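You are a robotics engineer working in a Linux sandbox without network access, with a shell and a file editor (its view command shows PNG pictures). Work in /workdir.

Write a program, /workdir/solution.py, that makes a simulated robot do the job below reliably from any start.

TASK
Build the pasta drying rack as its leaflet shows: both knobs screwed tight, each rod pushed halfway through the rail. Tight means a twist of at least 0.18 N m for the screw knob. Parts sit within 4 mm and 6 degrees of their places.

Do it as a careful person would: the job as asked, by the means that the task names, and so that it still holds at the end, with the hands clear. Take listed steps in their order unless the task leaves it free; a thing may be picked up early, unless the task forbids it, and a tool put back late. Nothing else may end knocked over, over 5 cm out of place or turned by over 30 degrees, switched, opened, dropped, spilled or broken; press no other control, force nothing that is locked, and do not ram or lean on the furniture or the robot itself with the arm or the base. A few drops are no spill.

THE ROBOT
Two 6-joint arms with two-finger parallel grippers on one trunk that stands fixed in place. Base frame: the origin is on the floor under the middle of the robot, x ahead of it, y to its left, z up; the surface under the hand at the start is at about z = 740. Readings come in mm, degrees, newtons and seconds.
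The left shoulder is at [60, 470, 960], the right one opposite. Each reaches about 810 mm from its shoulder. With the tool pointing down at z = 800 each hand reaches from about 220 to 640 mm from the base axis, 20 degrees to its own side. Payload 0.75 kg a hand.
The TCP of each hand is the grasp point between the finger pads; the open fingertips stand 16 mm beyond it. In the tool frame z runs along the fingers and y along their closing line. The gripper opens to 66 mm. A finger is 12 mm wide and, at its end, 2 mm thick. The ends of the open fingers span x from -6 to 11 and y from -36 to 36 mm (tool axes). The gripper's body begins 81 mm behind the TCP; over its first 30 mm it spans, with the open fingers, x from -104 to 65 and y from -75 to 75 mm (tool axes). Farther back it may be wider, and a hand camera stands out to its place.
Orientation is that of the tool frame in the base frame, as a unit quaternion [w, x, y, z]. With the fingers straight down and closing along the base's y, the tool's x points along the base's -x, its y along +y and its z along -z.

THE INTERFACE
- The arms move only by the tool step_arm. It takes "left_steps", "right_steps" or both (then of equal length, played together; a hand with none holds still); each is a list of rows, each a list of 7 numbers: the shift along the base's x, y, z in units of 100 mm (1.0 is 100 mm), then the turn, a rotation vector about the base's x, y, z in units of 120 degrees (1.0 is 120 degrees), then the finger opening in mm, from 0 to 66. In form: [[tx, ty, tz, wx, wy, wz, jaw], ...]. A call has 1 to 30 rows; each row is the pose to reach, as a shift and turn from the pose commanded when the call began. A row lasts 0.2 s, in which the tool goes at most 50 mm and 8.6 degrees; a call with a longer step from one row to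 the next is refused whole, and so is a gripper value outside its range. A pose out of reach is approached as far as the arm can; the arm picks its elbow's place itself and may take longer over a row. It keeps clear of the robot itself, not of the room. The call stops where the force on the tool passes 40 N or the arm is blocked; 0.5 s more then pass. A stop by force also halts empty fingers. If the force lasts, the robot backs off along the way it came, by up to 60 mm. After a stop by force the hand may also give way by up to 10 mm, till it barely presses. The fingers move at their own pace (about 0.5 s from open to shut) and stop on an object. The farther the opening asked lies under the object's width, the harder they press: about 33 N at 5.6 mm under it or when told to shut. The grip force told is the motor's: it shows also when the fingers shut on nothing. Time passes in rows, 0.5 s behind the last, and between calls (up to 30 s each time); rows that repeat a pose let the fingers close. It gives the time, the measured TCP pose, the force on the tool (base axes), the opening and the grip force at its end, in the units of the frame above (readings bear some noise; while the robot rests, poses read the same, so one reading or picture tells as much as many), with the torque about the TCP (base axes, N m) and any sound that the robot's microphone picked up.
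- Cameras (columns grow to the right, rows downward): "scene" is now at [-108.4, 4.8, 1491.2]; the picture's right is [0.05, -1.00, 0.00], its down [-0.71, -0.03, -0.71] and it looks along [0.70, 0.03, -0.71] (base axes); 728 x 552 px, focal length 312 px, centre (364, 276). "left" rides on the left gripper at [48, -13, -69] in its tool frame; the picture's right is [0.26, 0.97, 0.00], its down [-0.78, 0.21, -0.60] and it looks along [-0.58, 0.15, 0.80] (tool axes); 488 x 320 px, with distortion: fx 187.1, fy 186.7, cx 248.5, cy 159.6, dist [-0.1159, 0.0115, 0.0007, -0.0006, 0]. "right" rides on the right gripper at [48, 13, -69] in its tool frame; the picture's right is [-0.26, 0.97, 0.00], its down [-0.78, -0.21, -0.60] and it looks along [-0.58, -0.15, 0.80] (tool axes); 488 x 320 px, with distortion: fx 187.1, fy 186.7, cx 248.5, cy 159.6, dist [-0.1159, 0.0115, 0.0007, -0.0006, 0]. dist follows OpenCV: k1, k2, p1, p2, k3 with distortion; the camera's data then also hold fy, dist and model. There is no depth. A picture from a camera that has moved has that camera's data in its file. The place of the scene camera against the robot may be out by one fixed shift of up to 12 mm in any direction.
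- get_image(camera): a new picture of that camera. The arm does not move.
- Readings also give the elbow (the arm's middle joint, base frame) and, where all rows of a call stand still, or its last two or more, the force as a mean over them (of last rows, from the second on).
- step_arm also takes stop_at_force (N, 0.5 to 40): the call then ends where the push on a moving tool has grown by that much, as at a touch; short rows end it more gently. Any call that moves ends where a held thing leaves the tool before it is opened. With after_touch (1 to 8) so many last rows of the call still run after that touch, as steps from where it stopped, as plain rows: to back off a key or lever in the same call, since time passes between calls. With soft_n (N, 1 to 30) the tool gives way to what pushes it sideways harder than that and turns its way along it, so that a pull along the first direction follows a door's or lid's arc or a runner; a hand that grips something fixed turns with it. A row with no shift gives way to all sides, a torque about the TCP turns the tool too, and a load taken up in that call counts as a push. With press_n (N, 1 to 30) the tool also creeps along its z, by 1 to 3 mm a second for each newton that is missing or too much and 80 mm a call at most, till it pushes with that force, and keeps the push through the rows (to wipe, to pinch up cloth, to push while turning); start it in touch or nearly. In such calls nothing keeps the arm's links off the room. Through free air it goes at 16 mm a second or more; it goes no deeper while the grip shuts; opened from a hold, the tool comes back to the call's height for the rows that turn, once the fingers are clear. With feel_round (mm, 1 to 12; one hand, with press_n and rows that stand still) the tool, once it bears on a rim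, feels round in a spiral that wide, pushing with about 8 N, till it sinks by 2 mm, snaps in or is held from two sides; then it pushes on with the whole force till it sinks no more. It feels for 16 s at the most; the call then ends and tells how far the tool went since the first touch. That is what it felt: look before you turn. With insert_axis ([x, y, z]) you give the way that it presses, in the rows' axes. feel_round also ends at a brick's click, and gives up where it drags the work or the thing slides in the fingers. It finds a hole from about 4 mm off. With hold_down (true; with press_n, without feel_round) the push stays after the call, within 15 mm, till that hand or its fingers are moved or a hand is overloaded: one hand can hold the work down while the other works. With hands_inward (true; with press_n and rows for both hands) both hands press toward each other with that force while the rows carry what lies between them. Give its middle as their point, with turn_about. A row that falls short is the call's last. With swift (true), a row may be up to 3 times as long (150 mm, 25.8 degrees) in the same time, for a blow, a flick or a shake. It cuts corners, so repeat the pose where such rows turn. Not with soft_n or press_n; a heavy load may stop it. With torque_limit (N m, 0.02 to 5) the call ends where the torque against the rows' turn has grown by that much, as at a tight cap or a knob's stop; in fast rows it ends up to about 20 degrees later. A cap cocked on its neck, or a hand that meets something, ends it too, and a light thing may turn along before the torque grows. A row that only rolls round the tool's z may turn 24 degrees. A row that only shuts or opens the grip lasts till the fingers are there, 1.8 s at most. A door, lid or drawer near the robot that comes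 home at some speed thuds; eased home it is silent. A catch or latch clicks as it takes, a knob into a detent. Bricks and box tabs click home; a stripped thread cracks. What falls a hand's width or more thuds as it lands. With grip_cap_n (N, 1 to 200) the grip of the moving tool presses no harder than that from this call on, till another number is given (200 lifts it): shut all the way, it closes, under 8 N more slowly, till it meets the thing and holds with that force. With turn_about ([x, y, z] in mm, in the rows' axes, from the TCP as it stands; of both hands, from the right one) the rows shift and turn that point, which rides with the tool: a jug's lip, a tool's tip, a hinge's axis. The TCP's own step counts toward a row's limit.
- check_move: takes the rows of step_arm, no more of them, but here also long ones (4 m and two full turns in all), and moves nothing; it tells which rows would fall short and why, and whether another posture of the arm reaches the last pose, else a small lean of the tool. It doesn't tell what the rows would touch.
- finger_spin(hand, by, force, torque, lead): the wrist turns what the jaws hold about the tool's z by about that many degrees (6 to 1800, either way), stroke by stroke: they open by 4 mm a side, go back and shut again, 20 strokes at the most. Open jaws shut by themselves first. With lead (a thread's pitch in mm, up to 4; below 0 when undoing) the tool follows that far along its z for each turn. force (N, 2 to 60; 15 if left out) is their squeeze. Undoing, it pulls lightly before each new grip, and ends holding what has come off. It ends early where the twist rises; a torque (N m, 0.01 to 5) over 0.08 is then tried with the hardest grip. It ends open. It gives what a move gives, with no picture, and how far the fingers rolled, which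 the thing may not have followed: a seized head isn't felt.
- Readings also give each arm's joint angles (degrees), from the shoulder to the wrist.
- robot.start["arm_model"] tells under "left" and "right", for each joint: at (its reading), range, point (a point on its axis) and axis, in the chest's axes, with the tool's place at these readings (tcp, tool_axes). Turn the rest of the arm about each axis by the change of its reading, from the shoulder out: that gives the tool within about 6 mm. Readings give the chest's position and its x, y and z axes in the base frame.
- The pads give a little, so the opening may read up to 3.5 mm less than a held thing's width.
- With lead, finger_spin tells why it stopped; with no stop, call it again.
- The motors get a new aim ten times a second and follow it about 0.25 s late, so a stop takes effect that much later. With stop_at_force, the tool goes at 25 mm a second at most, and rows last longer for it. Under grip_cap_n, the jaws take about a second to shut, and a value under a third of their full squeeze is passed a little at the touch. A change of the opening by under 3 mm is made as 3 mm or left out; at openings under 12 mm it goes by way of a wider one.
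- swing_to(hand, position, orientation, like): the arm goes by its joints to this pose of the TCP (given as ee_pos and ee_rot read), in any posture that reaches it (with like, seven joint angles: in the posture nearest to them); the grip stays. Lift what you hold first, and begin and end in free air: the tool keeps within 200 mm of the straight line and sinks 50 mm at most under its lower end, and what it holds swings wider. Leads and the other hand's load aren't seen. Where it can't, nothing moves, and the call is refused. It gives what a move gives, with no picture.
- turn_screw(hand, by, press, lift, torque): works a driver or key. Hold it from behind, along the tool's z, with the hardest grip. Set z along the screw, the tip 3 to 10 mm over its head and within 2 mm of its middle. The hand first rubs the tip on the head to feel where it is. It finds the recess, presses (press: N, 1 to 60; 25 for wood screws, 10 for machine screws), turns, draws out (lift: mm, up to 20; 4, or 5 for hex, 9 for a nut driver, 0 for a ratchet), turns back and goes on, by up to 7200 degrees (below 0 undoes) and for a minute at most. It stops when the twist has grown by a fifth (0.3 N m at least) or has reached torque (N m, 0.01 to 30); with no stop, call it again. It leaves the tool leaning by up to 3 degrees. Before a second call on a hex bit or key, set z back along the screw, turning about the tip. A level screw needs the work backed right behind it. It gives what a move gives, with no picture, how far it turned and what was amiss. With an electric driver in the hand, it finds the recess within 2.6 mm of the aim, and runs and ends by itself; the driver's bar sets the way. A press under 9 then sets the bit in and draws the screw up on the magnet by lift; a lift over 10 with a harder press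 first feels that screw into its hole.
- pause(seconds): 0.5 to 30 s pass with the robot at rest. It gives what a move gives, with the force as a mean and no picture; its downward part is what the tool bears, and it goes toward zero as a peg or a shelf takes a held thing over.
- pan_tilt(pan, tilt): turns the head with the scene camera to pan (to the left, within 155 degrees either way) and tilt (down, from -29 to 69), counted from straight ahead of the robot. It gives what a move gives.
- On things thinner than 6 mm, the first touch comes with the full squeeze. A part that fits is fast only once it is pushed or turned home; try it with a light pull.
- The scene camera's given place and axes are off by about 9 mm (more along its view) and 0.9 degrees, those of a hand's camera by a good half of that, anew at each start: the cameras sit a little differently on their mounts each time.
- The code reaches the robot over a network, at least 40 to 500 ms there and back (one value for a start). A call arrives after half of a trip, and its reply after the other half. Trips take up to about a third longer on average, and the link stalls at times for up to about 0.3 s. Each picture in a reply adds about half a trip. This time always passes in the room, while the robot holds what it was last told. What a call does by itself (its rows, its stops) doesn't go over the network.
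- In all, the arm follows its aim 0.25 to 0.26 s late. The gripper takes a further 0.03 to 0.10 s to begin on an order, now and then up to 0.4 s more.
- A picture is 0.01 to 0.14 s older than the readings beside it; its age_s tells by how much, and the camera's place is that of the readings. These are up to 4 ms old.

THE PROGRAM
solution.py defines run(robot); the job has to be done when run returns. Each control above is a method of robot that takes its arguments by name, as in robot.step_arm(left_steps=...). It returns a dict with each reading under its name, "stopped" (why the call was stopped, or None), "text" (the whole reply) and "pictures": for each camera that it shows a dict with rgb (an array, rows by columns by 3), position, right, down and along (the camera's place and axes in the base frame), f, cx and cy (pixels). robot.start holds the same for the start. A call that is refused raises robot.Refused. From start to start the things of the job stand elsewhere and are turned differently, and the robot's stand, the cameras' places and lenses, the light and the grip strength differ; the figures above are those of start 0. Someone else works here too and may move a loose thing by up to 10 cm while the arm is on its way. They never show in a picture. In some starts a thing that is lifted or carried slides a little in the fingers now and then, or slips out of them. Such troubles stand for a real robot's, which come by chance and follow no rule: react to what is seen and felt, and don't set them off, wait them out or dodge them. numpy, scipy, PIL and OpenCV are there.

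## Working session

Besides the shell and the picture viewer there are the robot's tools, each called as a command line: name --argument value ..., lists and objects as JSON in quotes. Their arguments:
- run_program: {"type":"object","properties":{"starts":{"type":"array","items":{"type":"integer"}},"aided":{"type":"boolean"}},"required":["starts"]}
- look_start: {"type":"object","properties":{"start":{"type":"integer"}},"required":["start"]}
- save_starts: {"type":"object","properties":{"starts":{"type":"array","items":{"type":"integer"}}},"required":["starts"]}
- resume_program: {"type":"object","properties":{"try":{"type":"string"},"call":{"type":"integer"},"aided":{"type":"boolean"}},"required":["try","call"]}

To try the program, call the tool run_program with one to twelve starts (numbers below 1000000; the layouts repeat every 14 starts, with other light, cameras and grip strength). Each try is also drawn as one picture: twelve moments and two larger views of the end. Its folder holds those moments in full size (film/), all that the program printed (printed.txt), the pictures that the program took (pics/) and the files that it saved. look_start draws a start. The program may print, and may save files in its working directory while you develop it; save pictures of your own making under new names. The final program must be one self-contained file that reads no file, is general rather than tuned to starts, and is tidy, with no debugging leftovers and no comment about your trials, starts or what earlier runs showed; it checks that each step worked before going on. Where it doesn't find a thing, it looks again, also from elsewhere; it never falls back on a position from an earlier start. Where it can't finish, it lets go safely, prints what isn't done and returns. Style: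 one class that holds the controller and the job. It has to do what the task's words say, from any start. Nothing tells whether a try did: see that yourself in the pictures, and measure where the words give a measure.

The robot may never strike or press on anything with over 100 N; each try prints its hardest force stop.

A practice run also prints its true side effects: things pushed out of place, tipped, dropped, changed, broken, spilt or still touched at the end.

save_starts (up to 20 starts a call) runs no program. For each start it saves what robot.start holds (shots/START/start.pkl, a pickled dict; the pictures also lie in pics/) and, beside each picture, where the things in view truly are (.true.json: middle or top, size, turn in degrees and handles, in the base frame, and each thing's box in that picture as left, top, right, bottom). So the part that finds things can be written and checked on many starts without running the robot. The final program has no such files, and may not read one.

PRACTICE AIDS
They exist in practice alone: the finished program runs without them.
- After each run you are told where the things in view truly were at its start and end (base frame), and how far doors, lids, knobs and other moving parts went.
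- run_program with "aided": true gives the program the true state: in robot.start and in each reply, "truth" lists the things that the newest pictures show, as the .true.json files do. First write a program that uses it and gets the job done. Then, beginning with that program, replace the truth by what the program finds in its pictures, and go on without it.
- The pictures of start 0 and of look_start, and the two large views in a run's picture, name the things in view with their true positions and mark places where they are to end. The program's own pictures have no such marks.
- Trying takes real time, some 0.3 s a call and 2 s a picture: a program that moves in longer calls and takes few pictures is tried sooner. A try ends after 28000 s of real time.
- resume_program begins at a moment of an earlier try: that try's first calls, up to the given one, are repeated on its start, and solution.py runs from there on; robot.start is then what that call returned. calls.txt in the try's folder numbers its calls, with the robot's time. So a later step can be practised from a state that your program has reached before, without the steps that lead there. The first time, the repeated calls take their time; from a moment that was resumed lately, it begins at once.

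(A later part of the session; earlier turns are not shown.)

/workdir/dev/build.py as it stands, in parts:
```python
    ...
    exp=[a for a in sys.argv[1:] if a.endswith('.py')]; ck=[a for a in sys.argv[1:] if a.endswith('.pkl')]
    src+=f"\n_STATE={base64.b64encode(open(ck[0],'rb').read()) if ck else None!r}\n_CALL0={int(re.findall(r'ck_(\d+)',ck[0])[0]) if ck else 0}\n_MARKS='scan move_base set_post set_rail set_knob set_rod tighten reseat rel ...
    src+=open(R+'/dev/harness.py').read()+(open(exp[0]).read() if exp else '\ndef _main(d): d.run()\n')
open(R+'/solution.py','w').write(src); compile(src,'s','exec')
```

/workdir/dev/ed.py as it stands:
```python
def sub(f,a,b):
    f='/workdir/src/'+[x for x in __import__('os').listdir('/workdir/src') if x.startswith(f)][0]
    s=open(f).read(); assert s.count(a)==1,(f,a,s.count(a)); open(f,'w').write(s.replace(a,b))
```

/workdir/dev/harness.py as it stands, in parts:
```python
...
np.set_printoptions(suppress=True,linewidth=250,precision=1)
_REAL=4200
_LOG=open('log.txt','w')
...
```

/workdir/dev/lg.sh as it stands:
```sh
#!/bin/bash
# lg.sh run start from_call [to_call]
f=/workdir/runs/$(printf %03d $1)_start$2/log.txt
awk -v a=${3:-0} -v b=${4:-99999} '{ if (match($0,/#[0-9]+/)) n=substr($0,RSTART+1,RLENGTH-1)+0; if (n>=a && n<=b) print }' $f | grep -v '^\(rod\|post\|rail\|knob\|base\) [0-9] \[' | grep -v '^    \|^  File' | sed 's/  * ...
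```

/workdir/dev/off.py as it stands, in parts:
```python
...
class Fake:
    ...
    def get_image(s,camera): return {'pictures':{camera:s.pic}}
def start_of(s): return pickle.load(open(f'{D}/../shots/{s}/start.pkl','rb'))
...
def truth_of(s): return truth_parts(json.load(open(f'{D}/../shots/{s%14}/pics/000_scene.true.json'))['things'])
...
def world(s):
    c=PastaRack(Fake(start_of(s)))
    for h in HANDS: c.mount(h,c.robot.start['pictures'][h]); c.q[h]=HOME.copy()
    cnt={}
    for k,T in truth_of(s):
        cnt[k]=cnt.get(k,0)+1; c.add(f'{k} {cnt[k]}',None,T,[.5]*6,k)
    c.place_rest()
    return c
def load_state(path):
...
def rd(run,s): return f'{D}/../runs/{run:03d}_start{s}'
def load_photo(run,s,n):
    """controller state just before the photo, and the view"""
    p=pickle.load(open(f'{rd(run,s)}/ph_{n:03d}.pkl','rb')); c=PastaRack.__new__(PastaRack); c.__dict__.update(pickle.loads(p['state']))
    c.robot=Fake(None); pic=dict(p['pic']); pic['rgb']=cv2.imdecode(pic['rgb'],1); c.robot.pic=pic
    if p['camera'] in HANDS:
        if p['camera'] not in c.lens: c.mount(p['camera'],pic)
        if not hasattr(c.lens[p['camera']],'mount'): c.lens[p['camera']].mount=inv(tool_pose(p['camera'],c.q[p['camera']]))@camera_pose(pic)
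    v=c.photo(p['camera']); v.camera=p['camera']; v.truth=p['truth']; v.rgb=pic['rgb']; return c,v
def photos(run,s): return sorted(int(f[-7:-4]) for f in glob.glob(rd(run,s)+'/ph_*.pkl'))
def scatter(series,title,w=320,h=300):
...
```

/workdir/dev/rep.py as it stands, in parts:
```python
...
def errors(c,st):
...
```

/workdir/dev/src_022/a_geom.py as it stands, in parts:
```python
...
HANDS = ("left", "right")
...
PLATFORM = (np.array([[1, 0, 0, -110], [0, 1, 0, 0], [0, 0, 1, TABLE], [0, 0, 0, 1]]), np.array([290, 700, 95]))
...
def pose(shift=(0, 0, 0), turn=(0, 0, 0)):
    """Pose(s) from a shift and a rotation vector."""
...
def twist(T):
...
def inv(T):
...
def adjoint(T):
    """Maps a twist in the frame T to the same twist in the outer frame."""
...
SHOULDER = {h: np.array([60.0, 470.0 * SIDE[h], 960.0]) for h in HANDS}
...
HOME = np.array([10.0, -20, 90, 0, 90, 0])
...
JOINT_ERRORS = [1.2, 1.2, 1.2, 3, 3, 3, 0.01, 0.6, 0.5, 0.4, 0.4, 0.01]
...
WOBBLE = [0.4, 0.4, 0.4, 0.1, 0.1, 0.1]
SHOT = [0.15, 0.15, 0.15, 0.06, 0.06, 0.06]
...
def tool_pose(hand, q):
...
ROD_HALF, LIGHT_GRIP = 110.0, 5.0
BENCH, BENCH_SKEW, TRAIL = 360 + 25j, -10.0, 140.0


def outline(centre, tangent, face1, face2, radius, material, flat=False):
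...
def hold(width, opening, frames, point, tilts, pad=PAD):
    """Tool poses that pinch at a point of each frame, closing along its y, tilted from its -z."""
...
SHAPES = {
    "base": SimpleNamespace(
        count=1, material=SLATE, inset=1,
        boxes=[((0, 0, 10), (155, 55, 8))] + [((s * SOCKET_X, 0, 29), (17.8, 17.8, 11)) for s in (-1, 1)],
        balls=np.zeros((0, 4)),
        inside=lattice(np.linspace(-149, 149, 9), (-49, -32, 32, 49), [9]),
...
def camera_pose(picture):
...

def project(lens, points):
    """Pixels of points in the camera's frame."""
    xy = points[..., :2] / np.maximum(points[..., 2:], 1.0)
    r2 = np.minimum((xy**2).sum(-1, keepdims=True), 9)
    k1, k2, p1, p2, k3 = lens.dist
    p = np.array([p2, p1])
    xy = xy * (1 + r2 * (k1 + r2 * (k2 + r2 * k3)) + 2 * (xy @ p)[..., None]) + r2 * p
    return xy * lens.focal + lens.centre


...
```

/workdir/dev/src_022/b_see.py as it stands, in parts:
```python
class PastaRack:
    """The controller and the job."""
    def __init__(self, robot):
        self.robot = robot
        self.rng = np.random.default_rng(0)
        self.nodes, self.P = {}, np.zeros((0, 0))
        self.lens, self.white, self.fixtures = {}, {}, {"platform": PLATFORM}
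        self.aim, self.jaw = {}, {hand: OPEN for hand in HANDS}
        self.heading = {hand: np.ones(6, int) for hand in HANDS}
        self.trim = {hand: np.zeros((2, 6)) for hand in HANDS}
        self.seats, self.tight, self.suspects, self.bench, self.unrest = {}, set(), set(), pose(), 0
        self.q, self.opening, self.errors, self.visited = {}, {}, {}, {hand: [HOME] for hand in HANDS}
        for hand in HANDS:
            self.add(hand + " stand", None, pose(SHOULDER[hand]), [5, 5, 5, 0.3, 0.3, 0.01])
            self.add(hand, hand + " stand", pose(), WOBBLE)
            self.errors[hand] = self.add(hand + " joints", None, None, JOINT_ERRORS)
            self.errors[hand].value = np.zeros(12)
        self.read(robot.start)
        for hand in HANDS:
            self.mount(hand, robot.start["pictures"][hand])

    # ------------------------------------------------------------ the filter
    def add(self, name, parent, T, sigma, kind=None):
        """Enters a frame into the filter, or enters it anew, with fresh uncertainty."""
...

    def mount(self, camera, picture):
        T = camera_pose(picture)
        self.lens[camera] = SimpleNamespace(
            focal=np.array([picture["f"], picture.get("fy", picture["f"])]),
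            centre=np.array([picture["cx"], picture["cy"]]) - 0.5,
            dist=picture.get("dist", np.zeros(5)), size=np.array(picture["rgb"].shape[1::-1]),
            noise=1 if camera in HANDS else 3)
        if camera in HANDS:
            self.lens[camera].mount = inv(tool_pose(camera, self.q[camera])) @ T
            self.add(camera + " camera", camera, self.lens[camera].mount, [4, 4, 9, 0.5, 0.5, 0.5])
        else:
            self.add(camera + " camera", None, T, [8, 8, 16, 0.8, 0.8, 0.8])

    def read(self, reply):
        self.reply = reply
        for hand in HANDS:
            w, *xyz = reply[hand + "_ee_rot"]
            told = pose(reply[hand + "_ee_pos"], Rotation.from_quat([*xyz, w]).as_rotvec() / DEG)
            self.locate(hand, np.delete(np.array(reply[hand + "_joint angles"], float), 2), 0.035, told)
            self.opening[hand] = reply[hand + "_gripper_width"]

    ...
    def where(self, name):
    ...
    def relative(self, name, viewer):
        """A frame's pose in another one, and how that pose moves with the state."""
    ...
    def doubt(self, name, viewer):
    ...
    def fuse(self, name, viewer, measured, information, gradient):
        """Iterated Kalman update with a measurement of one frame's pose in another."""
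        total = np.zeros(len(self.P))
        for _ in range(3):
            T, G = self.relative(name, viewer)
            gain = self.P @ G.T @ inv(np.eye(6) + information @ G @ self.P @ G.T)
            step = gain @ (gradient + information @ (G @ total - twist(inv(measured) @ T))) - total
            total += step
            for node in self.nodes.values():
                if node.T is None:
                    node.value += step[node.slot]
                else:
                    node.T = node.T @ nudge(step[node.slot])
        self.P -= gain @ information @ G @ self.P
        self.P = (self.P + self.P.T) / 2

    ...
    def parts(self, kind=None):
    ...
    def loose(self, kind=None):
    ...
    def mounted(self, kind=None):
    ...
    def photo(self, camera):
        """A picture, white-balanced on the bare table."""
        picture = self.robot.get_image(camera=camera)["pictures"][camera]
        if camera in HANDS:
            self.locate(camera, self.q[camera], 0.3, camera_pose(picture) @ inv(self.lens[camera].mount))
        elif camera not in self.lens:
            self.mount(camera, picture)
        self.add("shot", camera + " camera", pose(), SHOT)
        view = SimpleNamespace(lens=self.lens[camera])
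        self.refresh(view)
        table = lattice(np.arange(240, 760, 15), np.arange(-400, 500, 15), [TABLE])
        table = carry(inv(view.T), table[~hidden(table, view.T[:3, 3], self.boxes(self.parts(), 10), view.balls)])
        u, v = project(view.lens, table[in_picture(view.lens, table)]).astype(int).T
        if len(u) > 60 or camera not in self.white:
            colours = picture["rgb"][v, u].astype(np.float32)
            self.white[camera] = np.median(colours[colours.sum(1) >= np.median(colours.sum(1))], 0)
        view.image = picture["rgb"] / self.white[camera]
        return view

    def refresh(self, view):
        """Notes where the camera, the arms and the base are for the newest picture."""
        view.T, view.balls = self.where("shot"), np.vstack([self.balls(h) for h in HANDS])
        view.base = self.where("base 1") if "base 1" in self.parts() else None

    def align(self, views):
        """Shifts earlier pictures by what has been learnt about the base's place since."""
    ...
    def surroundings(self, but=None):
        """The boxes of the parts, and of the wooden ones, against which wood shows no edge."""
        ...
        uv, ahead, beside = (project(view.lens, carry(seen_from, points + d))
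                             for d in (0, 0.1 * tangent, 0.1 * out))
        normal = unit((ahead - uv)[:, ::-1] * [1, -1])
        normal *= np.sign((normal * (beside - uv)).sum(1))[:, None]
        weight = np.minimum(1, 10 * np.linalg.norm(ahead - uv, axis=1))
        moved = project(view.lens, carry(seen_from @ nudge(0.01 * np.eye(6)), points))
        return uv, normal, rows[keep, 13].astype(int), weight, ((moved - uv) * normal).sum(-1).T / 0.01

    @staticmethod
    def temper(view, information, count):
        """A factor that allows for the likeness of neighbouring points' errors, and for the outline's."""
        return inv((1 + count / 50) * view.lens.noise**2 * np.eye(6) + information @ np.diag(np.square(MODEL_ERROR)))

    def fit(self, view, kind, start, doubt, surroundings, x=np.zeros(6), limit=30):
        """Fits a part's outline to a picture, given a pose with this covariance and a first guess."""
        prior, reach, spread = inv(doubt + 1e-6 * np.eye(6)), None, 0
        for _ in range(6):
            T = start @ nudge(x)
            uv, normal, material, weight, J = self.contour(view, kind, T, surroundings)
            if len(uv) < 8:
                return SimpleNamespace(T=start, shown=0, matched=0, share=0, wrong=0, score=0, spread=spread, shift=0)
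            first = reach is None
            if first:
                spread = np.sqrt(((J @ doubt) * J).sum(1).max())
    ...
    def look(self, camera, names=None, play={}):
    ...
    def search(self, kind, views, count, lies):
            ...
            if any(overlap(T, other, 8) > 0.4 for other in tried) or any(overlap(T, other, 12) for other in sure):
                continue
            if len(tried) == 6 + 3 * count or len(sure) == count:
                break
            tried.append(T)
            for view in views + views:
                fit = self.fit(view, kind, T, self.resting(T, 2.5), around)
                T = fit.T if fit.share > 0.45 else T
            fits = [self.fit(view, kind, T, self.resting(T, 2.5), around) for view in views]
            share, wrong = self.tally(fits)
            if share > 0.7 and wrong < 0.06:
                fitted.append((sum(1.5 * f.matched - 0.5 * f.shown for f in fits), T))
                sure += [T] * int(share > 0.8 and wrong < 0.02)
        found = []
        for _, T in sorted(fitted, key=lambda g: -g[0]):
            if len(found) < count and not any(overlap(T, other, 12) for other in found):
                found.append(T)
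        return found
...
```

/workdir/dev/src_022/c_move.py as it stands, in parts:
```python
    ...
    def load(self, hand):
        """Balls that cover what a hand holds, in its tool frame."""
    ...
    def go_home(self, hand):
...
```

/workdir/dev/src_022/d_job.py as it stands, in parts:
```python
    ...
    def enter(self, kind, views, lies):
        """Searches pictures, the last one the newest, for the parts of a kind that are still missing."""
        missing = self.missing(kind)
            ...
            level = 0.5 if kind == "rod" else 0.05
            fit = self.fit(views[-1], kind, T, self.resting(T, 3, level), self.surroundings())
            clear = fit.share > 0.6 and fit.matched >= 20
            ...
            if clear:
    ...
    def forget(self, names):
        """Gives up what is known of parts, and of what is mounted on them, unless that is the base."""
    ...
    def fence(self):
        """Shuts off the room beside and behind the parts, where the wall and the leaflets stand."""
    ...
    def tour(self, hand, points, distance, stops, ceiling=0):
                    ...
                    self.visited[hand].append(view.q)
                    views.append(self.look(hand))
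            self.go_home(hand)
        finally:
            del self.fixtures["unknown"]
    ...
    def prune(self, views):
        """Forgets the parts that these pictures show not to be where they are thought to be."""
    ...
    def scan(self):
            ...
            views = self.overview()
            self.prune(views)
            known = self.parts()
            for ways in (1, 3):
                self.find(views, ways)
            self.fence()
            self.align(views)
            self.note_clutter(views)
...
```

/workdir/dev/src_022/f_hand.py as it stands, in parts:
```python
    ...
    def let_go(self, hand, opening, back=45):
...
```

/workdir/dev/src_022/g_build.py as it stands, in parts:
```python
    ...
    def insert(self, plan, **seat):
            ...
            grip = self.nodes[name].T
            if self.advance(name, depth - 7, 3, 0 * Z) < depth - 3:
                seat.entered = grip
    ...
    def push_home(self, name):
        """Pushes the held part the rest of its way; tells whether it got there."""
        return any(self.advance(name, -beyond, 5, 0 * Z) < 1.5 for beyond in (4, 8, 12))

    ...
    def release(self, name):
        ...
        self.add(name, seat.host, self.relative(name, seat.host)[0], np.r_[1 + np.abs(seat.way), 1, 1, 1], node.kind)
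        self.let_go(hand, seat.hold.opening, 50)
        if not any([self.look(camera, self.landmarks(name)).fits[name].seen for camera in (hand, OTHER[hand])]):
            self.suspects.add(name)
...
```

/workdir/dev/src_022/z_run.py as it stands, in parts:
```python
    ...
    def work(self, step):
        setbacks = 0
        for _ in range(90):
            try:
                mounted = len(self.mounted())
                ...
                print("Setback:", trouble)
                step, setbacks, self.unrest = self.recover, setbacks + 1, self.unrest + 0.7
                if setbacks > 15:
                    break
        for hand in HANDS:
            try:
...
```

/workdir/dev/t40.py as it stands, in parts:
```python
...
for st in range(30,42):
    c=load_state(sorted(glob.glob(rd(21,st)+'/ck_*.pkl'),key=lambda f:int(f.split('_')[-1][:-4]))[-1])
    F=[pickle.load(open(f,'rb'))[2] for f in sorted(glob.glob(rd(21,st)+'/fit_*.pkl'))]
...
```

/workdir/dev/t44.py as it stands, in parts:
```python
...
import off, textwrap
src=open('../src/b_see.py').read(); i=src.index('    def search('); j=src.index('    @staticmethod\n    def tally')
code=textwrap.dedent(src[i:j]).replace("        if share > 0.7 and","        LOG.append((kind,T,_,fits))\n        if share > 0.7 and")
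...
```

```bash
cd /workdir/dev; cat > p1.py <<'E'
from ed import sub
sub('b','''        self.lens, self.white, self.fixtures = {}, {}, {"platform": PLATFORM}
''','''        self.white, self.fixtures = {}, {"platform": PLATFORM}
''')
sub('b','''        for hand in HANDS:
            self.add(hand + " stand", None, pose(SHOULDER[hand]), [5, 5, 5, 0.3, 0.3, 0.01])
            self.add(hand, hand + " stand", pose(), WOBBLE)
            self.errors[hand] = self.add(hand + " joints", None, None, JOINT_ERRORS)
            self.errors[hand].value = np.zeros(12)
        self.read(robot.start)
        for hand in HANDS:
            self.mount(hand, robot.start["pictures"][hand])
''','''        for hand in HANDS:
            self.add(hand, hand + " stand", pose(), WOBBLE)
        self.read(robot.start)
        self.lens = {hand: lens_of(robot.start["pictures"][hand], tool_pose(hand, self.q[hand]), 1) for hand in HANDS}
        self.uncalibrate()
''')
s=open('../src/b_see.py').read(); a=s.index('    def mount(self'); b=s.index('    def read(self')
sub('b',s[a:b],'''    def uncalibrate(self):
        """Takes the arms and cameras to be as they are told, with all the errors that they may have."""
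        self.lens.pop("scene", None)
        for hand in HANDS:
            self.add(hand + " stand", None, pose(SHOULDER[hand]), [5, 5, 5, 0.3, 0.3, 0.01])
            self.add(hand + " camera", hand, self.lens[hand].mount, [4, 4, 9, 0.5, 0.5, 0.5])
            self.errors[hand] = self.add(hand + " joints", None, None, JOINT_ERRORS)
            self.errors[hand].value = np.zeros(12)

''')
sub('b','''            self.mount(camera, picture)
        self.add("shot", camera + " camera", pose(), SHOT)
        view = SimpleNamespace(lens=self.lens[camera])
''','''            self.lens[camera] = lens_of(picture, pose(), 3)
            self.add(camera + " camera", None, self.lens[camera].mount, [8, 8, 16, 0.8, 0.8, 0.8])
        self.add("shot", camera + " camera", pose(), SHOT)
        view = SimpleNamespace(camera=camera, lens=self.lens[camera])
''')
sub('a','''def project(lens, points):''','''def lens_of(picture, carrier, noise):
    """A camera's data, with its pose on the frame that carries it and how much its edges scatter."""
    return SimpleNamespace(focal=np.array([picture["f"], picture.get("fy", picture["f"])]),
                           centre=np.array([picture["cx"], picture["cy"]]) - 0.5,
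                           dist=picture.get("dist", np.zeros(5)), size=np.array(picture["rgb"].shape[1::-1]),
                           mount=inv(carrier) @ camera_pose(picture), noise=noise)


def project(lens, points):''')
sub('b','''        view.base = self.where("base 1") if "base 1" in self.parts() else None
''','''        view.base = self.where("base 1") if "base 1" in self.parts() else None
        view.doubt = self.doubt("shot", None) * (view.base is None)
''')
sub('b','''            fits = [self.fit(view, kind, T, self.resting(T, 2.5), around) for view in views]
            share''','''            fits = [self.fit(view, kind, T, self.resting(T, 2.5) + self.leeway(view, T), around) for view in views]
            share''')
sub('b','''    @staticmethod
    def resting(''','''    @staticmethod
    def leeway(view, T):
        """Covariance of the pose T in a picture whose camera has not been fixed by the base."""
        A = adjoint(inv(T) @ view.T)
        return A @ view.doubt @ A.T

    @staticmethod
    def resting(''')
sub('d','''self.resting(T, 3, level), self.surroundings())''','''self.resting(T, 3, level) + self.leeway(views[-1], T), self.surroundings())''')
sub('d','''                    views.append(self.look(hand))
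''','''                    views.append(self.look(hand))
                    self.enter("base", views[-1:], SHAPES["base"].lies)
''')
sub('d','''        for _ in range(3):
            self.fence()
            for hand in HANDS:
                self.go_home(hand)
''','''        for attempt in range(4):
            self.fence()
            for hand in HANDS:
                self.go_home(hand)
            if attempt == (0 if self.unrest > 2 else 2):
                self.uncalibrate()
                self.forget(self.loose())
''')
sub('d','''            self.prune(views)
            known = self.parts()
''','''            self.prune(views)
            anchored = {view.camera for view in views for n, fit in view.fits.items() if n == "base 1" and fit.seen}
            if not anchored.issuperset(HANDS):
                continue
            known = self.parts()
''')
sub('g','''        self.let_go(hand, seat.hold.opening, 50)
        if not any(''','''        if node.kind == "post":
            # Its foot stands on the socket's floor, which no picture shows.
            self.fuse(name, seat.host, seat.T, np.diag([2, 2, 100, 0, 0, 0]), np.zeros(6))
        self.let_go(hand, seat.hold.opening, 50)
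        if not any(''')
sub('g','''3, 0 * Z) < depth - 3:''','''3, 0 * Z) < depth - 2.7:''')
sub('g','''5, 0 * Z) < 1.5 for''','''5, 0 * Z) < 2 for''')
sub('z','''        setbacks = 0
        for _ in range(90):
''','''        setbacks = 0
        while setbacks < 16 and self.reply["time"] < PATIENCE:
''')
sub('z','''self.unrest + 0.7
                if setbacks > 15:
                    break
''','''self.unrest + 0.7
''')
sub('a','''BENCH, BENCH_SKEW, TRAIL = 360 + 25j, -10.0, 140.0
''','''BENCH, BENCH_SKEW, TRAIL = 360 + 25j, -10.0, 140.0
PATIENCE = 3000.0
''')
E
python3 p1.py
python3 - <<'E'
import re
s=open('off.py').read()
s=s.replace("""        if p['camera'] not in c.lens: c.mount(p['camera'],pic)
""","")
s=s.replace("for h in HANDS: c.mount(h,c.robot.start['pictures'][h]); c.q[h]=HOME.copy()","for h in HANDS: c.q[h]=HOME.copy()")
open('off.py','w').write(s)
E
cat > t49.py <<'E'
from off import *
for d in sorted(glob.glob(D+'/../runs/02[012]_start*')):
    run,st=int(d.split('/')[-1][:3]),int(d.split('start')[-1])
    for n in photos(run,st)[:3]:
        p=pickle.load(open(f'{rd(run,st)}/ph_{n:03d}.pkl','rb'))
        if p['camera']!='scene': continue
        c,v=load_photo(run,st,n)
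        old=PastaRack.tally; rec=[]
        def tally(f): r=old(f); rec.append(np.round(r,2).tolist()); return r
        c.tally=tally; T0=v.T
        c.enter('base',[v],SHAPES['base'].lies)
        tr=truth_of(st)[0][1]
        print(run,st,rec,twist(c.where('base 1'))[:2]-tr[:2,3] if c.parts() else None,twist(inv(T0)@v.T))
        break
E
python3 t49.py
```

```text
20 15 [[0.95, 0.0]] [7.02 8.87] [-0.04  0.39  6.31 -0.26 -0.05  0.04]
20 16 [[0.94, 0.0]] [-6.84 12.28] [ -0.33  -0.6  -10.1    0.53   0.05  -0.06]
20 17 [[0.93, 0.0]] [-2.05 -1.94] [-0.03  0.01  2.92 -0.13  0.   -0.  ]
20 19 [[0.9, 0.0]] [ 6.37 10.15] [-0.15 -0.12 -2.35  0.07  0.04 -0.05]
20 22 [[0.91, 0.0]] [ 8.94 14.8 ] [-0.01 -0.04  0.06 -0.01  0.   -0.01]
20 23 [[0.83, 0.05], [0.83, 0.05], [0.83, 0.05], [0.83, 0.06], [0.83, 0.05], [0.38, 0.16], [0.84, 0.05], [0.83, 0.05], [0.83, 0.05]] [ 5.16 22.8 ] [-1.63 -0.04 -0.45 -0.01 -0.25 -0.01]
20 26 [[0.94, 0.0]] [ 13.18 -21.18] [ 0.11  0.02  0.41 -0.01 -0.04  0.05]
20 27 [[0.82, 0.04], [0.82, 0.04], [0.82, 0.04], [0.82, 0.04], [0.82, 0.05], [0.81, 0.05], [0.81, 0.04], [0.82, 0.05], [0.71, 0.01]] [18.   -2.06] [ 0.46  1.29 13.84 -0.18  0.08 -0.  ]
21 30 [[0.93, 0.0]] [ 10.63 -10.23] [ 0.24  0.37  6.45 -0.28 -0.03  0.04]
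21 31 [[0.93, 0.0]] [-5.47 -3.35] [-0.    0.02 -1.88  0.09  0.01 -0.01]
21 32 [[0.93, 0.0]] [ 14.05 -13.14] [ 0.15 -0.33 -4.62  0.17 -0.01  0.01]
21 33 [[0.81, 0.0]] [-1.81 11.48] [ 0.03  0.13  2.8  -0.1   0.02 -0.02]
21 34 [[0.85, 0.06], [0.85, 0.06], [0.85, 0.05], [0.85, 0.05], [0.85, 0.03], [0.85, 0.06], [0.85, 0.02]] [-0.24 -9.13] [-0.67  2.09 16.01 -0.18 -0.03 -0.05]
21 35 [[0.93, 0.0]] [29.01 -9.56] [-0.04  0.14  1.97 -0.07 -0.    0.  ]
21 36 [[0.93, 0.0]] [-6.91 11.4 ] [-0.25 -0.27 -4.76  0.08  0.04 -0.08]
21 37 [[0.83, 0.03], [0.82, 0.03], [0.83, 0.03], [0.83, 0.03], [0.83, 0.05], [0.84, 0.03], [0.48, 0.16], [0.83, 0.05], [0.82, 0.03]] [23.85  4.27] [ 0.38 -0.61 10.15  0.14  0.09 -0.  ]
21 38 [[0.93, 0.0]] [ 2.28 19.35] [-0.02 -0.06  0.22 -0.03  0.01 -0.01]
21 39 [[0.93, 0.01]] [-3.02 -0.16] [ 0.35  0.65  7.43 -0.12 -0.02  0.07]
21 40 [[0.95, 0.0]] [-3.29  6.89] [-0.    0.47  6.65 -0.29  0.1  -0.09]
21 41 [[0.8, 0.03], [0.8, 0.03], [0.8, 0.03], [0.8, 0.02], [0.8, 0.02], [0.8, 0.03], [0.79, 0.01], [0.8, 0.03], [0.79, 0.04]] [6.43 6.61] [-0.36  0.72  8.38 -0.1  -0.05 -0.02]
22 17 [[0.93, 0.0]] [-2.05 -1.94] [-0.03  0.01  2.92 -0.13  0.   -0.  ]
22 19 [[0.9, 0.0]] [ 6.37 10.15] [-0.15 -0.12 -2.35  0.07  0.04 -0.05]
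22 23 [[0.84, 0.05], [0.84, 0.05], [0.84, 0.05], [0.84, 0.05], [0.51, 0.18], [0.84, 0.05], [0.51, 0.18], [0.84, 0.05], [0.44, 0.28]] [ 5.8  16.92] [-0.02 -0.09 -0.48 -0.    0.01 -0.01]
22 27 [[0.82, 0.04], [0.82, 0.04], [0.82, 0.04], [0.82, 0.04], [0.82, 0.05], [0.81, 0.05], [0.81, 0.04], [0.82, 0.05], [0.71, 0.01]] [18.   -2.06] [ 0.46  1.29 13.84 -0.18  0.08 -0.  ]
```

```bash
cd /workdir/dev; python3 - <<'E'
from ed import sub
sub('b','''            if share > 0.7 and wrong < 0.06:''','''            if share > 0.7 and wrong < (0.12 if kind == "base" else 0.06):''')
E
ls ../runs/022_start17 | grep -v '^ph_\|^fit_\|^ck_'; cat > t50.py <<'E'
from off import *
import sys,re
def report(run,st):
    n=photos(run,st)[-1]; T={}
    for n in photos(run,st)[-8:]:
        p=pickle.load(open(f'{rd(run,st)}/ph_{n:03d}.pkl','rb'))
    print(p['truth'] if len(sys.argv)>1 else '')
    ck=max(glob.glob(rd(run,st)+'/ck_*.pkl'),key=lambda f:int(re.findall(r'ck_(\d+)',f)[0])); c=load_state(ck)
    for n in c.mounted('rod'): print(n,twist(c.relative(n,'rail 1')[0]).round(1),c.scatter(n))
report(22,17)
E
python3 t50.py v | cut -c1-3500; grep -a "final\|verify" ../runs/022_start17/log.txt | tail -9 | cut -c1-900
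```

```text
calls.txt
film
film.png
log.txt
moves.pkl
pics
printed.txt
solution.py
[{'name': 'slate base', 'centre': [352.0, 26.0, 760.0], 'size': [310.0, 110.0, 40.0], 'yaw': 75.0, 'tilt': 0, 'foot_top_z': [740.0, 780.0]}, {'name': 'square post', 'centre': [386.0, 151.0, 850.0], 'size': [26.0, 26.0, 185.0], 'yaw': -107.0, 'tilt': 0, 'foot_top_z': [758.0, 943.0]}, {'name': 'square post', 'centre': [318.0, -99.0, 851.0], 'size': [26.0, 26.0, 185.0], 'yaw': 164.0, 'tilt': 0, 'foot_top_z': [758.0, 943.0]}, {'name': 'drilled rail', 'centre': [352.0, 26.0, 920.0], 'size': [296.0, 26.0, 24.0], 'yaw': 75.0, 'tilt': 0, 'foot_top_z': [908.0, 932.0]}, {'name': 'drying rod', 'centre': [377.0, 119.0, 919.0], 'size': [12.0, 12.0, 220.0], 'yaw': 75.0, 'tilt': 90, 'foot_top_z': [912.0, 927.0]}, {'name': 'drying rod', 'centre': [369.0, 87.0, 919.0], 'size': [12.0, 12.0, 220.0], 'yaw': 75.0, 'tilt': 90, 'foot_top_z': [912.0, 927.0]}, {'name': 'drying rod', 'centre': [362.0, 56.0, 919.0], 'size': [12.0, 12.0, 220.0], 'yaw': 75.0, 'tilt': 90, 'foot_top_z': [912.0, 927.0]}, {'name': 'drying rod', 'centre': [351.0, 26.0, 919.0], 'size': [12.0, 12.0, 220.0], 'yaw': -105.0, 'tilt': 90, 'foot_top_z': [912.0, 927.0]}, {'name': 'drying rod', 'centre': [343.0, -5.0, 919.0], 'size': [12.0, 12.0, 220.0], 'yaw': -105.0, 'tilt': 90, 'foot_top_z': [912.0, 927.0]}, {'name': 'drying rod', 'centre': [336.0, -36.0, 919.0], 'size': [12.0, 12.0, 220.0], 'yaw': -105.0, 'tilt': 90, 'foot_top_z': [912.0, 927.0]}, {'name': 'drying rod', 'centre': [325.0, -66.0, 919.0], 'size': [12.0, 12.0, 220.0], 'yaw': -105.0, 'tilt': 90, 'foot_top_z': [912.0, 927.0]}, {'name': 'screw knob', 'centre': [386.0, 151.0, 946.0], 'size': [32.0, 32.0, 28.0], 'yaw': 134.0, 'tilt': 0, 'foot_top_z': [932.0, 960.0]}, {'name': 'screw knob',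 'centre': [318.0, -99.0, 946.0], 'size': [32.0, 32.0, 28.0], 'yaw': -76.0, 'tilt': 0, 'foot_top_z': [932.0, 960.0]}, {'name': 'icing nozzle', 'centre': [495.0, -460.0, 760.0], 'size': [22.0, 22.0, 40.0], 'yaw': -90.0, 'tilt': 0, 'foot_top_z': [740.0, 780.0]}, {'name': 'icing nozzle', 'centre': [507.0, -515.0, 760.0], 'size': [22.0, 22.0, 40.0], 'yaw': -90.0, 'tilt': 0, 'foot_top_z': [740.0, 780.0]}]
rod 1 [-64.5  -0.7  -0.8  -8.7   7.5 -89.8] [0.38 0.31]
rod 2 [-96.5   2.3  -0.7   3.2   4.2  89.9] [0.38 0.3 ]
rod 3 [-32.5   0.2  -0.4   7.8   8.2  89.8] [0.49 0.35]
rod 4 [ -0.4   1.4  -0.7  -7.9   7.1 -90. ] [0.42 0.27]
rod 5 [31.6 -1.3 -0.7  7.6  8.2 90.1] [0.47 0.27]
rod 6 [63.8 -0.3 -1.   3.2  4.6 89.9] [0.46 0.26]
rod 7 [95.9 -0.3 -0.5  3.2  4.3 89.9] [0.46 0.28]
   final [ 0.4 -0.  -1.1 -0.2  0.2  0.3] [0.6 0.4]
   final [-0.1  0.1 -1.  -0.3 -0.8  0. ] [0.6 0.4]
   final [ 0.6  0.3 -0.7  0.1  0.4 -0. ] [0.6 0.4]
   final [-2.1 -0.4 -1.1  0.5 -0.5 -0.2] [0.6 0.4]
   final [-1.6  0.3 -0.6  0.1  0.5  0.5] [0.7 0.9]
   final [-0.9  0.2 -0.9 -0.   1.  -0. ] [0.6 0.4]
   final [-0.1  0.2 -0.6 -0.2  0.8 -0.1] [0.7 0.5]
== CHECKPOINT verify  call 721 t=1030.9
   verify {'rod 1': [0.7, -0.4, -0.8, -0.3, -0.8, -0.1, 0.4, 0.3], 'rod 2': [2.3, 0.4, -0.7, -0.2, 0.6, -0.1, 0.4, 0.3], 'rod 3': [0.2, 0.4, -0.5, 0.1, 0.3, 0.1, 0.5, 0.3], 'rod 4': [-1.4, -0.3, -0.8, 0.5, -0.5, -0.2, 0.4, 0.3], 'rod 5': [-1.3, 0.3, -0.8, 0.1, 0.4, 0.3, 0.5, 0.3], 'rod 6': [-0.3, 0.1, -1.0, -0.0, 0.9, -0.1, 0.5, 0.3], 'rod 7': [-0.3, 0.0, -0.5, -0.2, 0.7, -0.1, 0.5, 0.3], 'rail 1': [0.8, 0.1, 0.4, 0.7, -0.0, 0.3, 0.2, 0.1], 'post 1': [-0.1, -0.2, 0.1, -0.0, -0.0, -0.4, 0.2, 0.3], 'post 2': [-0.2, 0.0, 0.1, 0.0, 0.1, -0.3, 0.2, 0.2], 'knob 1': [-0.1, 0.1, -6.6, -0.0, 0.1, 120.0, 0.3, 0.4], 'knob 2': [0.0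, 0.1, -7.1, -0.0, -0.0, -90.0, 0.3, 0.3]} set()
```

```bash
cd /workdir; dev/lg.sh 22 23 366 470 | grep -v "drive\|look scene" | cut -c1-200 | head -70; cd dev; python3 - <<'E'
from off import *
for n in (425,458,563,668):
    c=load_state(f'{rd(22,23)}/ck_{n}.pkl')
    print(n,{p:(c.nodes[p].parent,twist(c.where(p)).round().tolist()) for p in c.parts() if p[:3]!='rod'})
E
```

```text
== CHECKPOINT reseat rail 1 call 366 t=578.8
 #368 look left dcam [0 0 0 0 0 0] base1:52/66M(1.7mm,1.1d) rail1:42/51M(5.2mm,1.8d)
 #370 look left dcam [0.1 -0.3 0.4 -0.1 0 -0] base1:29/30 rail1:51/55
 #377 look left dcam [0 0 0.1 0 0 0] base1:21/21 rail1:51/51(3.0mm,1.4d)
 #378 look right dcam [0.2 0 0.3 0.1 0.1 -0.1] base1:45/49(5.3mm,0.3d) post1:69/82(5.5mm,0.3d) post2:38/53M(5.3mm,0.4d) rail1:140/145(2.4mm,0.5d)
 offset [-4.9 -5.3 11.2 0.8 -4.1 -3.5] sd [3.19, 0.57]
 #380 look left dcam [0 -0.1 0.1 0 0 0] base1:21/21 rail1:51/52
 #381 look right dcam [0 -0.1 0.2 0.1 0 0.1] base1:45/48(1.9mm,0.3d) post1:68/70(1.9mm,0.2d) post2:38/53M(2.2mm,0.3d) rail1:137/142
 offset [-4.3 -6.2 10.9 1.5 -4.4 -3.4] sd [3.16, 0.52]
 #383 look left dcam [0 0 0 0 0 -0] base1:20/20 rail1:50/51M(1.0mm,1.0d)
 #384 look right dcam [0 -0.1 0.2 0.1 0 0.1] base1:44/48(1.9mm,0.6d) post1:67/74(1.5mm,0.6d) post2:37/51M(3.0mm,0.7d) rail1:141/145
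 offset [-2.1 -3.8 11.1 2.3 -4.4 -2.8] sd [3.15, 0.58]
SETBACK the rail 1 does not go home
== CHECKPOINT recover call 385 t=605.2
 #391 look left dcam [-0.4 0.1 -0.1 0 0 -0.1] base1:15/25(2.0mm,0.4d) rail1:71/72
 #397 look left dcam [0.3 -0.5 -0.4 0 0 -0.1] base1:18/24M(4.2mm,0.1d) rail1:79/79(0.8mm,1.2d)
== CHECKPOINT scan call 398 t=629.0
 #400 look left dcam [0 0 0 0 0 0] 
 #402 look left dcam [-0.2 0.1 -0.6 -0.1 0.1 0.1] base1:117/132w5(0.9mm,0.0d) rod1:49/96 rod2:61/96 rod3:62/96 rod4:89/96 rod5:93/96 rod6:70/71 rod7:92/96 rail1:150/160 post1:0/81w48!(0.9mm,0.0d) post
 #404 look left dcam [0.4 0.2 -0.4 0.1 0 -0.1] base1:124/165w11 rod1:57/96 rod2:58/96 rod3:59/96 rod4:71/96 rod5:94/96 rod6:93/96 rod7:95/96 rail1:119/142 post1:0/52w71! post2:0/60w76! knob2:57/66
 #406 look left dcam [0.2 -0.2 0 0 0 0.1] base1:137/185 rod1:48/68 rod2:41/55 rod3:36/44 rod4:29/33 rod5:12/15 rail1:111/124 post1:0/80w57! post2:2/79w92! knob1:52/63 knob2:55/63
 #408 look right dcam [0 0 0 0 0 0] 
 #410 look right dcam [0.8 0 0.3 0 -0.1 -0.2] base1:83/85 rod1:44/44 rod2:51/51 rod3:57/57 rod4:61/63 rod5:61/66 rod6:68/69 rod7:58/67 rail1:71/87 post1:7/37w37! post2:0/78w46! knob1:51/61 knob2:52/57
 #412 look right dcam [0.1 0 0 -0.1 0.1 0] base1:75/80 rail1:44/44 post2:5/78w58! knob2:51/59
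 #414 look right dcam [0.1 0 0 0 0.1 -0] base1:107/154w5 rail1:54/54 post1:6/80w71! post2:5/78w66! knob1:59/68 knob2:11/11
 search post 0/2 in 4.7s
 search post 2/2 in 6.0s [313 186.6 753 57.8] [255.6 48.1 753 -44.2]
 #418 look left dcam [0.2 0.1 0.5 -0.1 -0.1 -0] base1:143/158 rod1:90/96 rod2:94/96 rod3:80/88 rod4:60/63 rod5:35/39 rod7:14/17 rail1:138/138 post1:59/91(2.5mm,0.8d) post2:72/84(1.2mm,5.5d) knob1:59/6
 #420 look left dcam [0 0 -0.2 0.2 -0.1 -0] base1:142/146 rod1:84/96 rod2:57/96 rod3:22/96! rod4:7/56! rod5:7/18w5! rod6:16/55! rod7:11/17w5 rail1:137/141 post1:65/86 post2:36/82 knob1:55/64 knob2:31/
 #423 look left dcam [0.5 0 0.1 0 0 0.1] base1:132/173 rod1:23/41 rod2:35/41 rod3:12/21 rail1:62/64 post1:32/82 post2:28/71 knob2:50/62
== CHECKPOINT set_post call 425 t=700.5
 #427 look left dcam [-0.4 -0.3 -0.2 0 -0.1 0] rail1:96/107 post1:71/73M(7.3mm,3.0d)
 #429 look left dcam [-0.1 0 0 0 0 -0] rail1:52/70 post1:52/61M(2.2mm,0.5d)
 #436 look left dcam [0.4 0 0.1 0 0 0.1] rail1:73/90 post1:42/43M(19.0mm,7.6d)
 #439 look left dcam [0 0.1 0 0 0 -0] post1:35/44
 #442 look left dcam [0 0.1 0 0 0 -0] post2:0/16! post1:33/43
 #443 look right dcam [0.1 -0.2 -0.1 0 0 -0] base1:126/129 rail1:175/175 post2:4/30! post1:60/60
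 offset [1.3 -0.9 37.8 -0.2 -0.1 -0.6] sd [0.68, 0.44]
 #445 look left dcam [0 0.1 0 0 0 -0] post2:0/24! post1:34/42
 #446 look right dcam [0.1 0 -0.1 0 0 0] base1:124/127 rail1:169/170 post2:0/29! post1:56/59
 offset [-0.6 0.9 26 0.2 0.1 -0.2] sd [0.56, 0.4]
 #448 look left dcam [0 0 0 0 0 -0] post2:0/29! post1:34/43
 #449 look right dcam [0.1 0 0 0 0 0] base1:123/125 rail1:167/168 post2:2/29! post1:39/41
 offset [0.3 0.4 14.4 0 0.2 -0.1] sd [0.53, 0.38]
 #451 look left dcam [0 0 0 0 0 0] post2:0/35! post1:34/43
 #452 look right dcam [0 -0.1 -0.1 0 0 -0] base1:121/124 rail1:169/169 post2:2/28! post1:25/29w10
 offset [1.2 0.4 -0.1 -0.2 -0.2 -0] sd [0.54, 0.39]
 #457 look left dcam [0.1 0 0 0 0 0] base1:16/26 post2:3/40! post1:47/51
 #458 look right dcam [0 0 0 0 0 -0] base1:121/124 rail1:169/169 post2:0/28! post1:33/33
 final [1.1 0.1 0 -0.1 -0.3 0.1] [1 0.5]
== CHECKPOINT set_post call 458 t=738.2
== CHECKPOINT relocate post 2 call 458 t=738.2
SETBACK the post 2 is out of reach
== CHECKPOINT recover call 458 t=738.2
== CHECKPOINT scan call 465 t=752.4
 #467 look left dcam [0 0 0 0 0 0] 
 #469 look left dcam [0.4 0.2 0.2 -0.1 0 0] base1:150/175w5 rod1:12/37! rod2:22/35 rod3:25/37 rod4:36/40 rod5:37/42 rod6:42/44 rod7:39/43 rail1:136/140 post1:88/88 post2:14/70! knob1:54/64 knob2:54/65
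425 {'base 1': (None, [354.0, 34.0, 740.0, 0.0, -0.0, -97.0]), 'rail 1': (None, [486.0, 232.0, 752.0, 0.0, -0.0, -180.0]), 'post 1': (None, [311.0, 187.0, 753.0, -57.0, 76.0, 57.0]), 'post 2': (None, [254.0, 49.0, 753.0, 48.0, 80.0, -48.0]), 'knob 1': (None, [620.0, -112.0, 740.0, -0.0, -0.0, 85.0]), 'knob 2': (None, [442.0, -217.0, 740.0, -0.0, -0.0, 66.0])}
458 {'base 1': (None, [354.0, 34.0, 740.0, 0.0, -0.0, -97.0]), 'rail 1': (None, [487.0, 232.0, 752.0, 0.0, -0.0, -180.0]), 'post 1': ('base 1', [370.0, 162.0, 758.0, -0.0, -0.0, -97.0]), 'post 2': (None, [254.0, 49.0, 753.0, 48.0, 80.0, -48.0]), 'knob 1': (None, [620.0, -112.0, 740.0, -0.0, -0.0, 85.0]), 'knob 2': (None, [442.0, -217.0, 740.0, -0.0, -0.0, 66.0])}
563 {'base 1': (None, [353.0, 34.0, 740.0, 0.0, -0.0, -97.0]), 'rail 1': (None, [486.0, 232.0, 752.0, 0.0, -0.0, -180.0]), 'post 1': ('base 1', [370.0, 163.0, 758.0, -0.0, -0.0, -96.0]), 'post 2': (None, [319.0, -87.0, 753.0, -88.0, 55.0, 88.0]), 'knob 1': (None, [620.0, -112.0, 740.0, -0.0, -0.0, 86.0]), 'knob 2': (None, [442.0, -217.0, 740.0, -0.0, -0.0, 66.0])}
668 {'base 1': (None, [353.0, 33.0, 740.0, 0.0, -0.0, -97.0]), 'rail 1': (None, [486.0, 232.0, 752.0, 0.0, -0.0, -180.0]), 'post 1': ('base 1', [369.0, 162.0, 758.0, -0.0, -0.0, -97.0]), 'post 2': (None, [253.0, 48.0, 753.0, 48.0, 80.0, -48.0]), 'knob 1': (None, [620.0, -112.0, 740.0, -0.0, -0.0, 87.0]), 'knob 2': (None, [442.0, -217.0, 740.0, -0.0, -0.0, 66.0])}
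```

View /workdir/runs/022_start23/film.png

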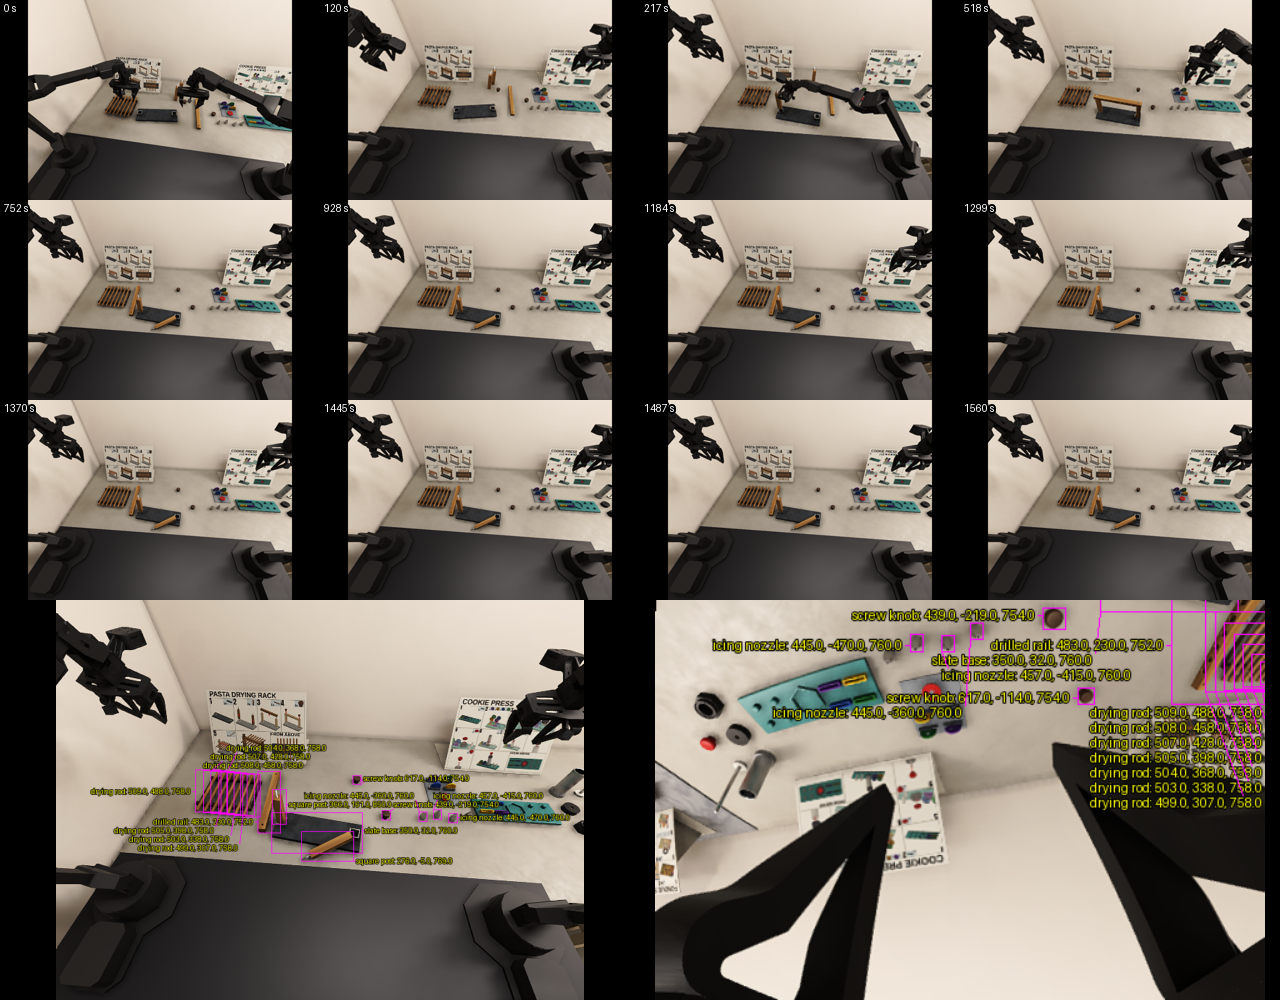

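```bash
cd /workdir; sed -i 's/^_REAL=4200/_REAL=6000/' dev/harness.py; python3 - <<'E'
s=open('dev/harness.py').read()
s=s.replace("""        for h in HANDS:
            if not hasattr(d.lens[h],'mount'): d.lens[h].mount=inv(tool_pose(h,d.q[h]))@camera_pose(r.get_image(camera=h)['pictures'][h])
""","")
open('dev/harness.py','w').write(s)
E
python3 dev/build.py; cd dev; python3 -c "
from off import *
c=PastaRack(Fake(start_of(0))); print(list(c.nodes), c.where('left camera')[:3,3])"
```

```text
['left', 'right', 'left stand', 'left camera', 'left joints', 'right stand', 'right camera', 'right joints'] [ 376.7  409.4 1115.1]
```

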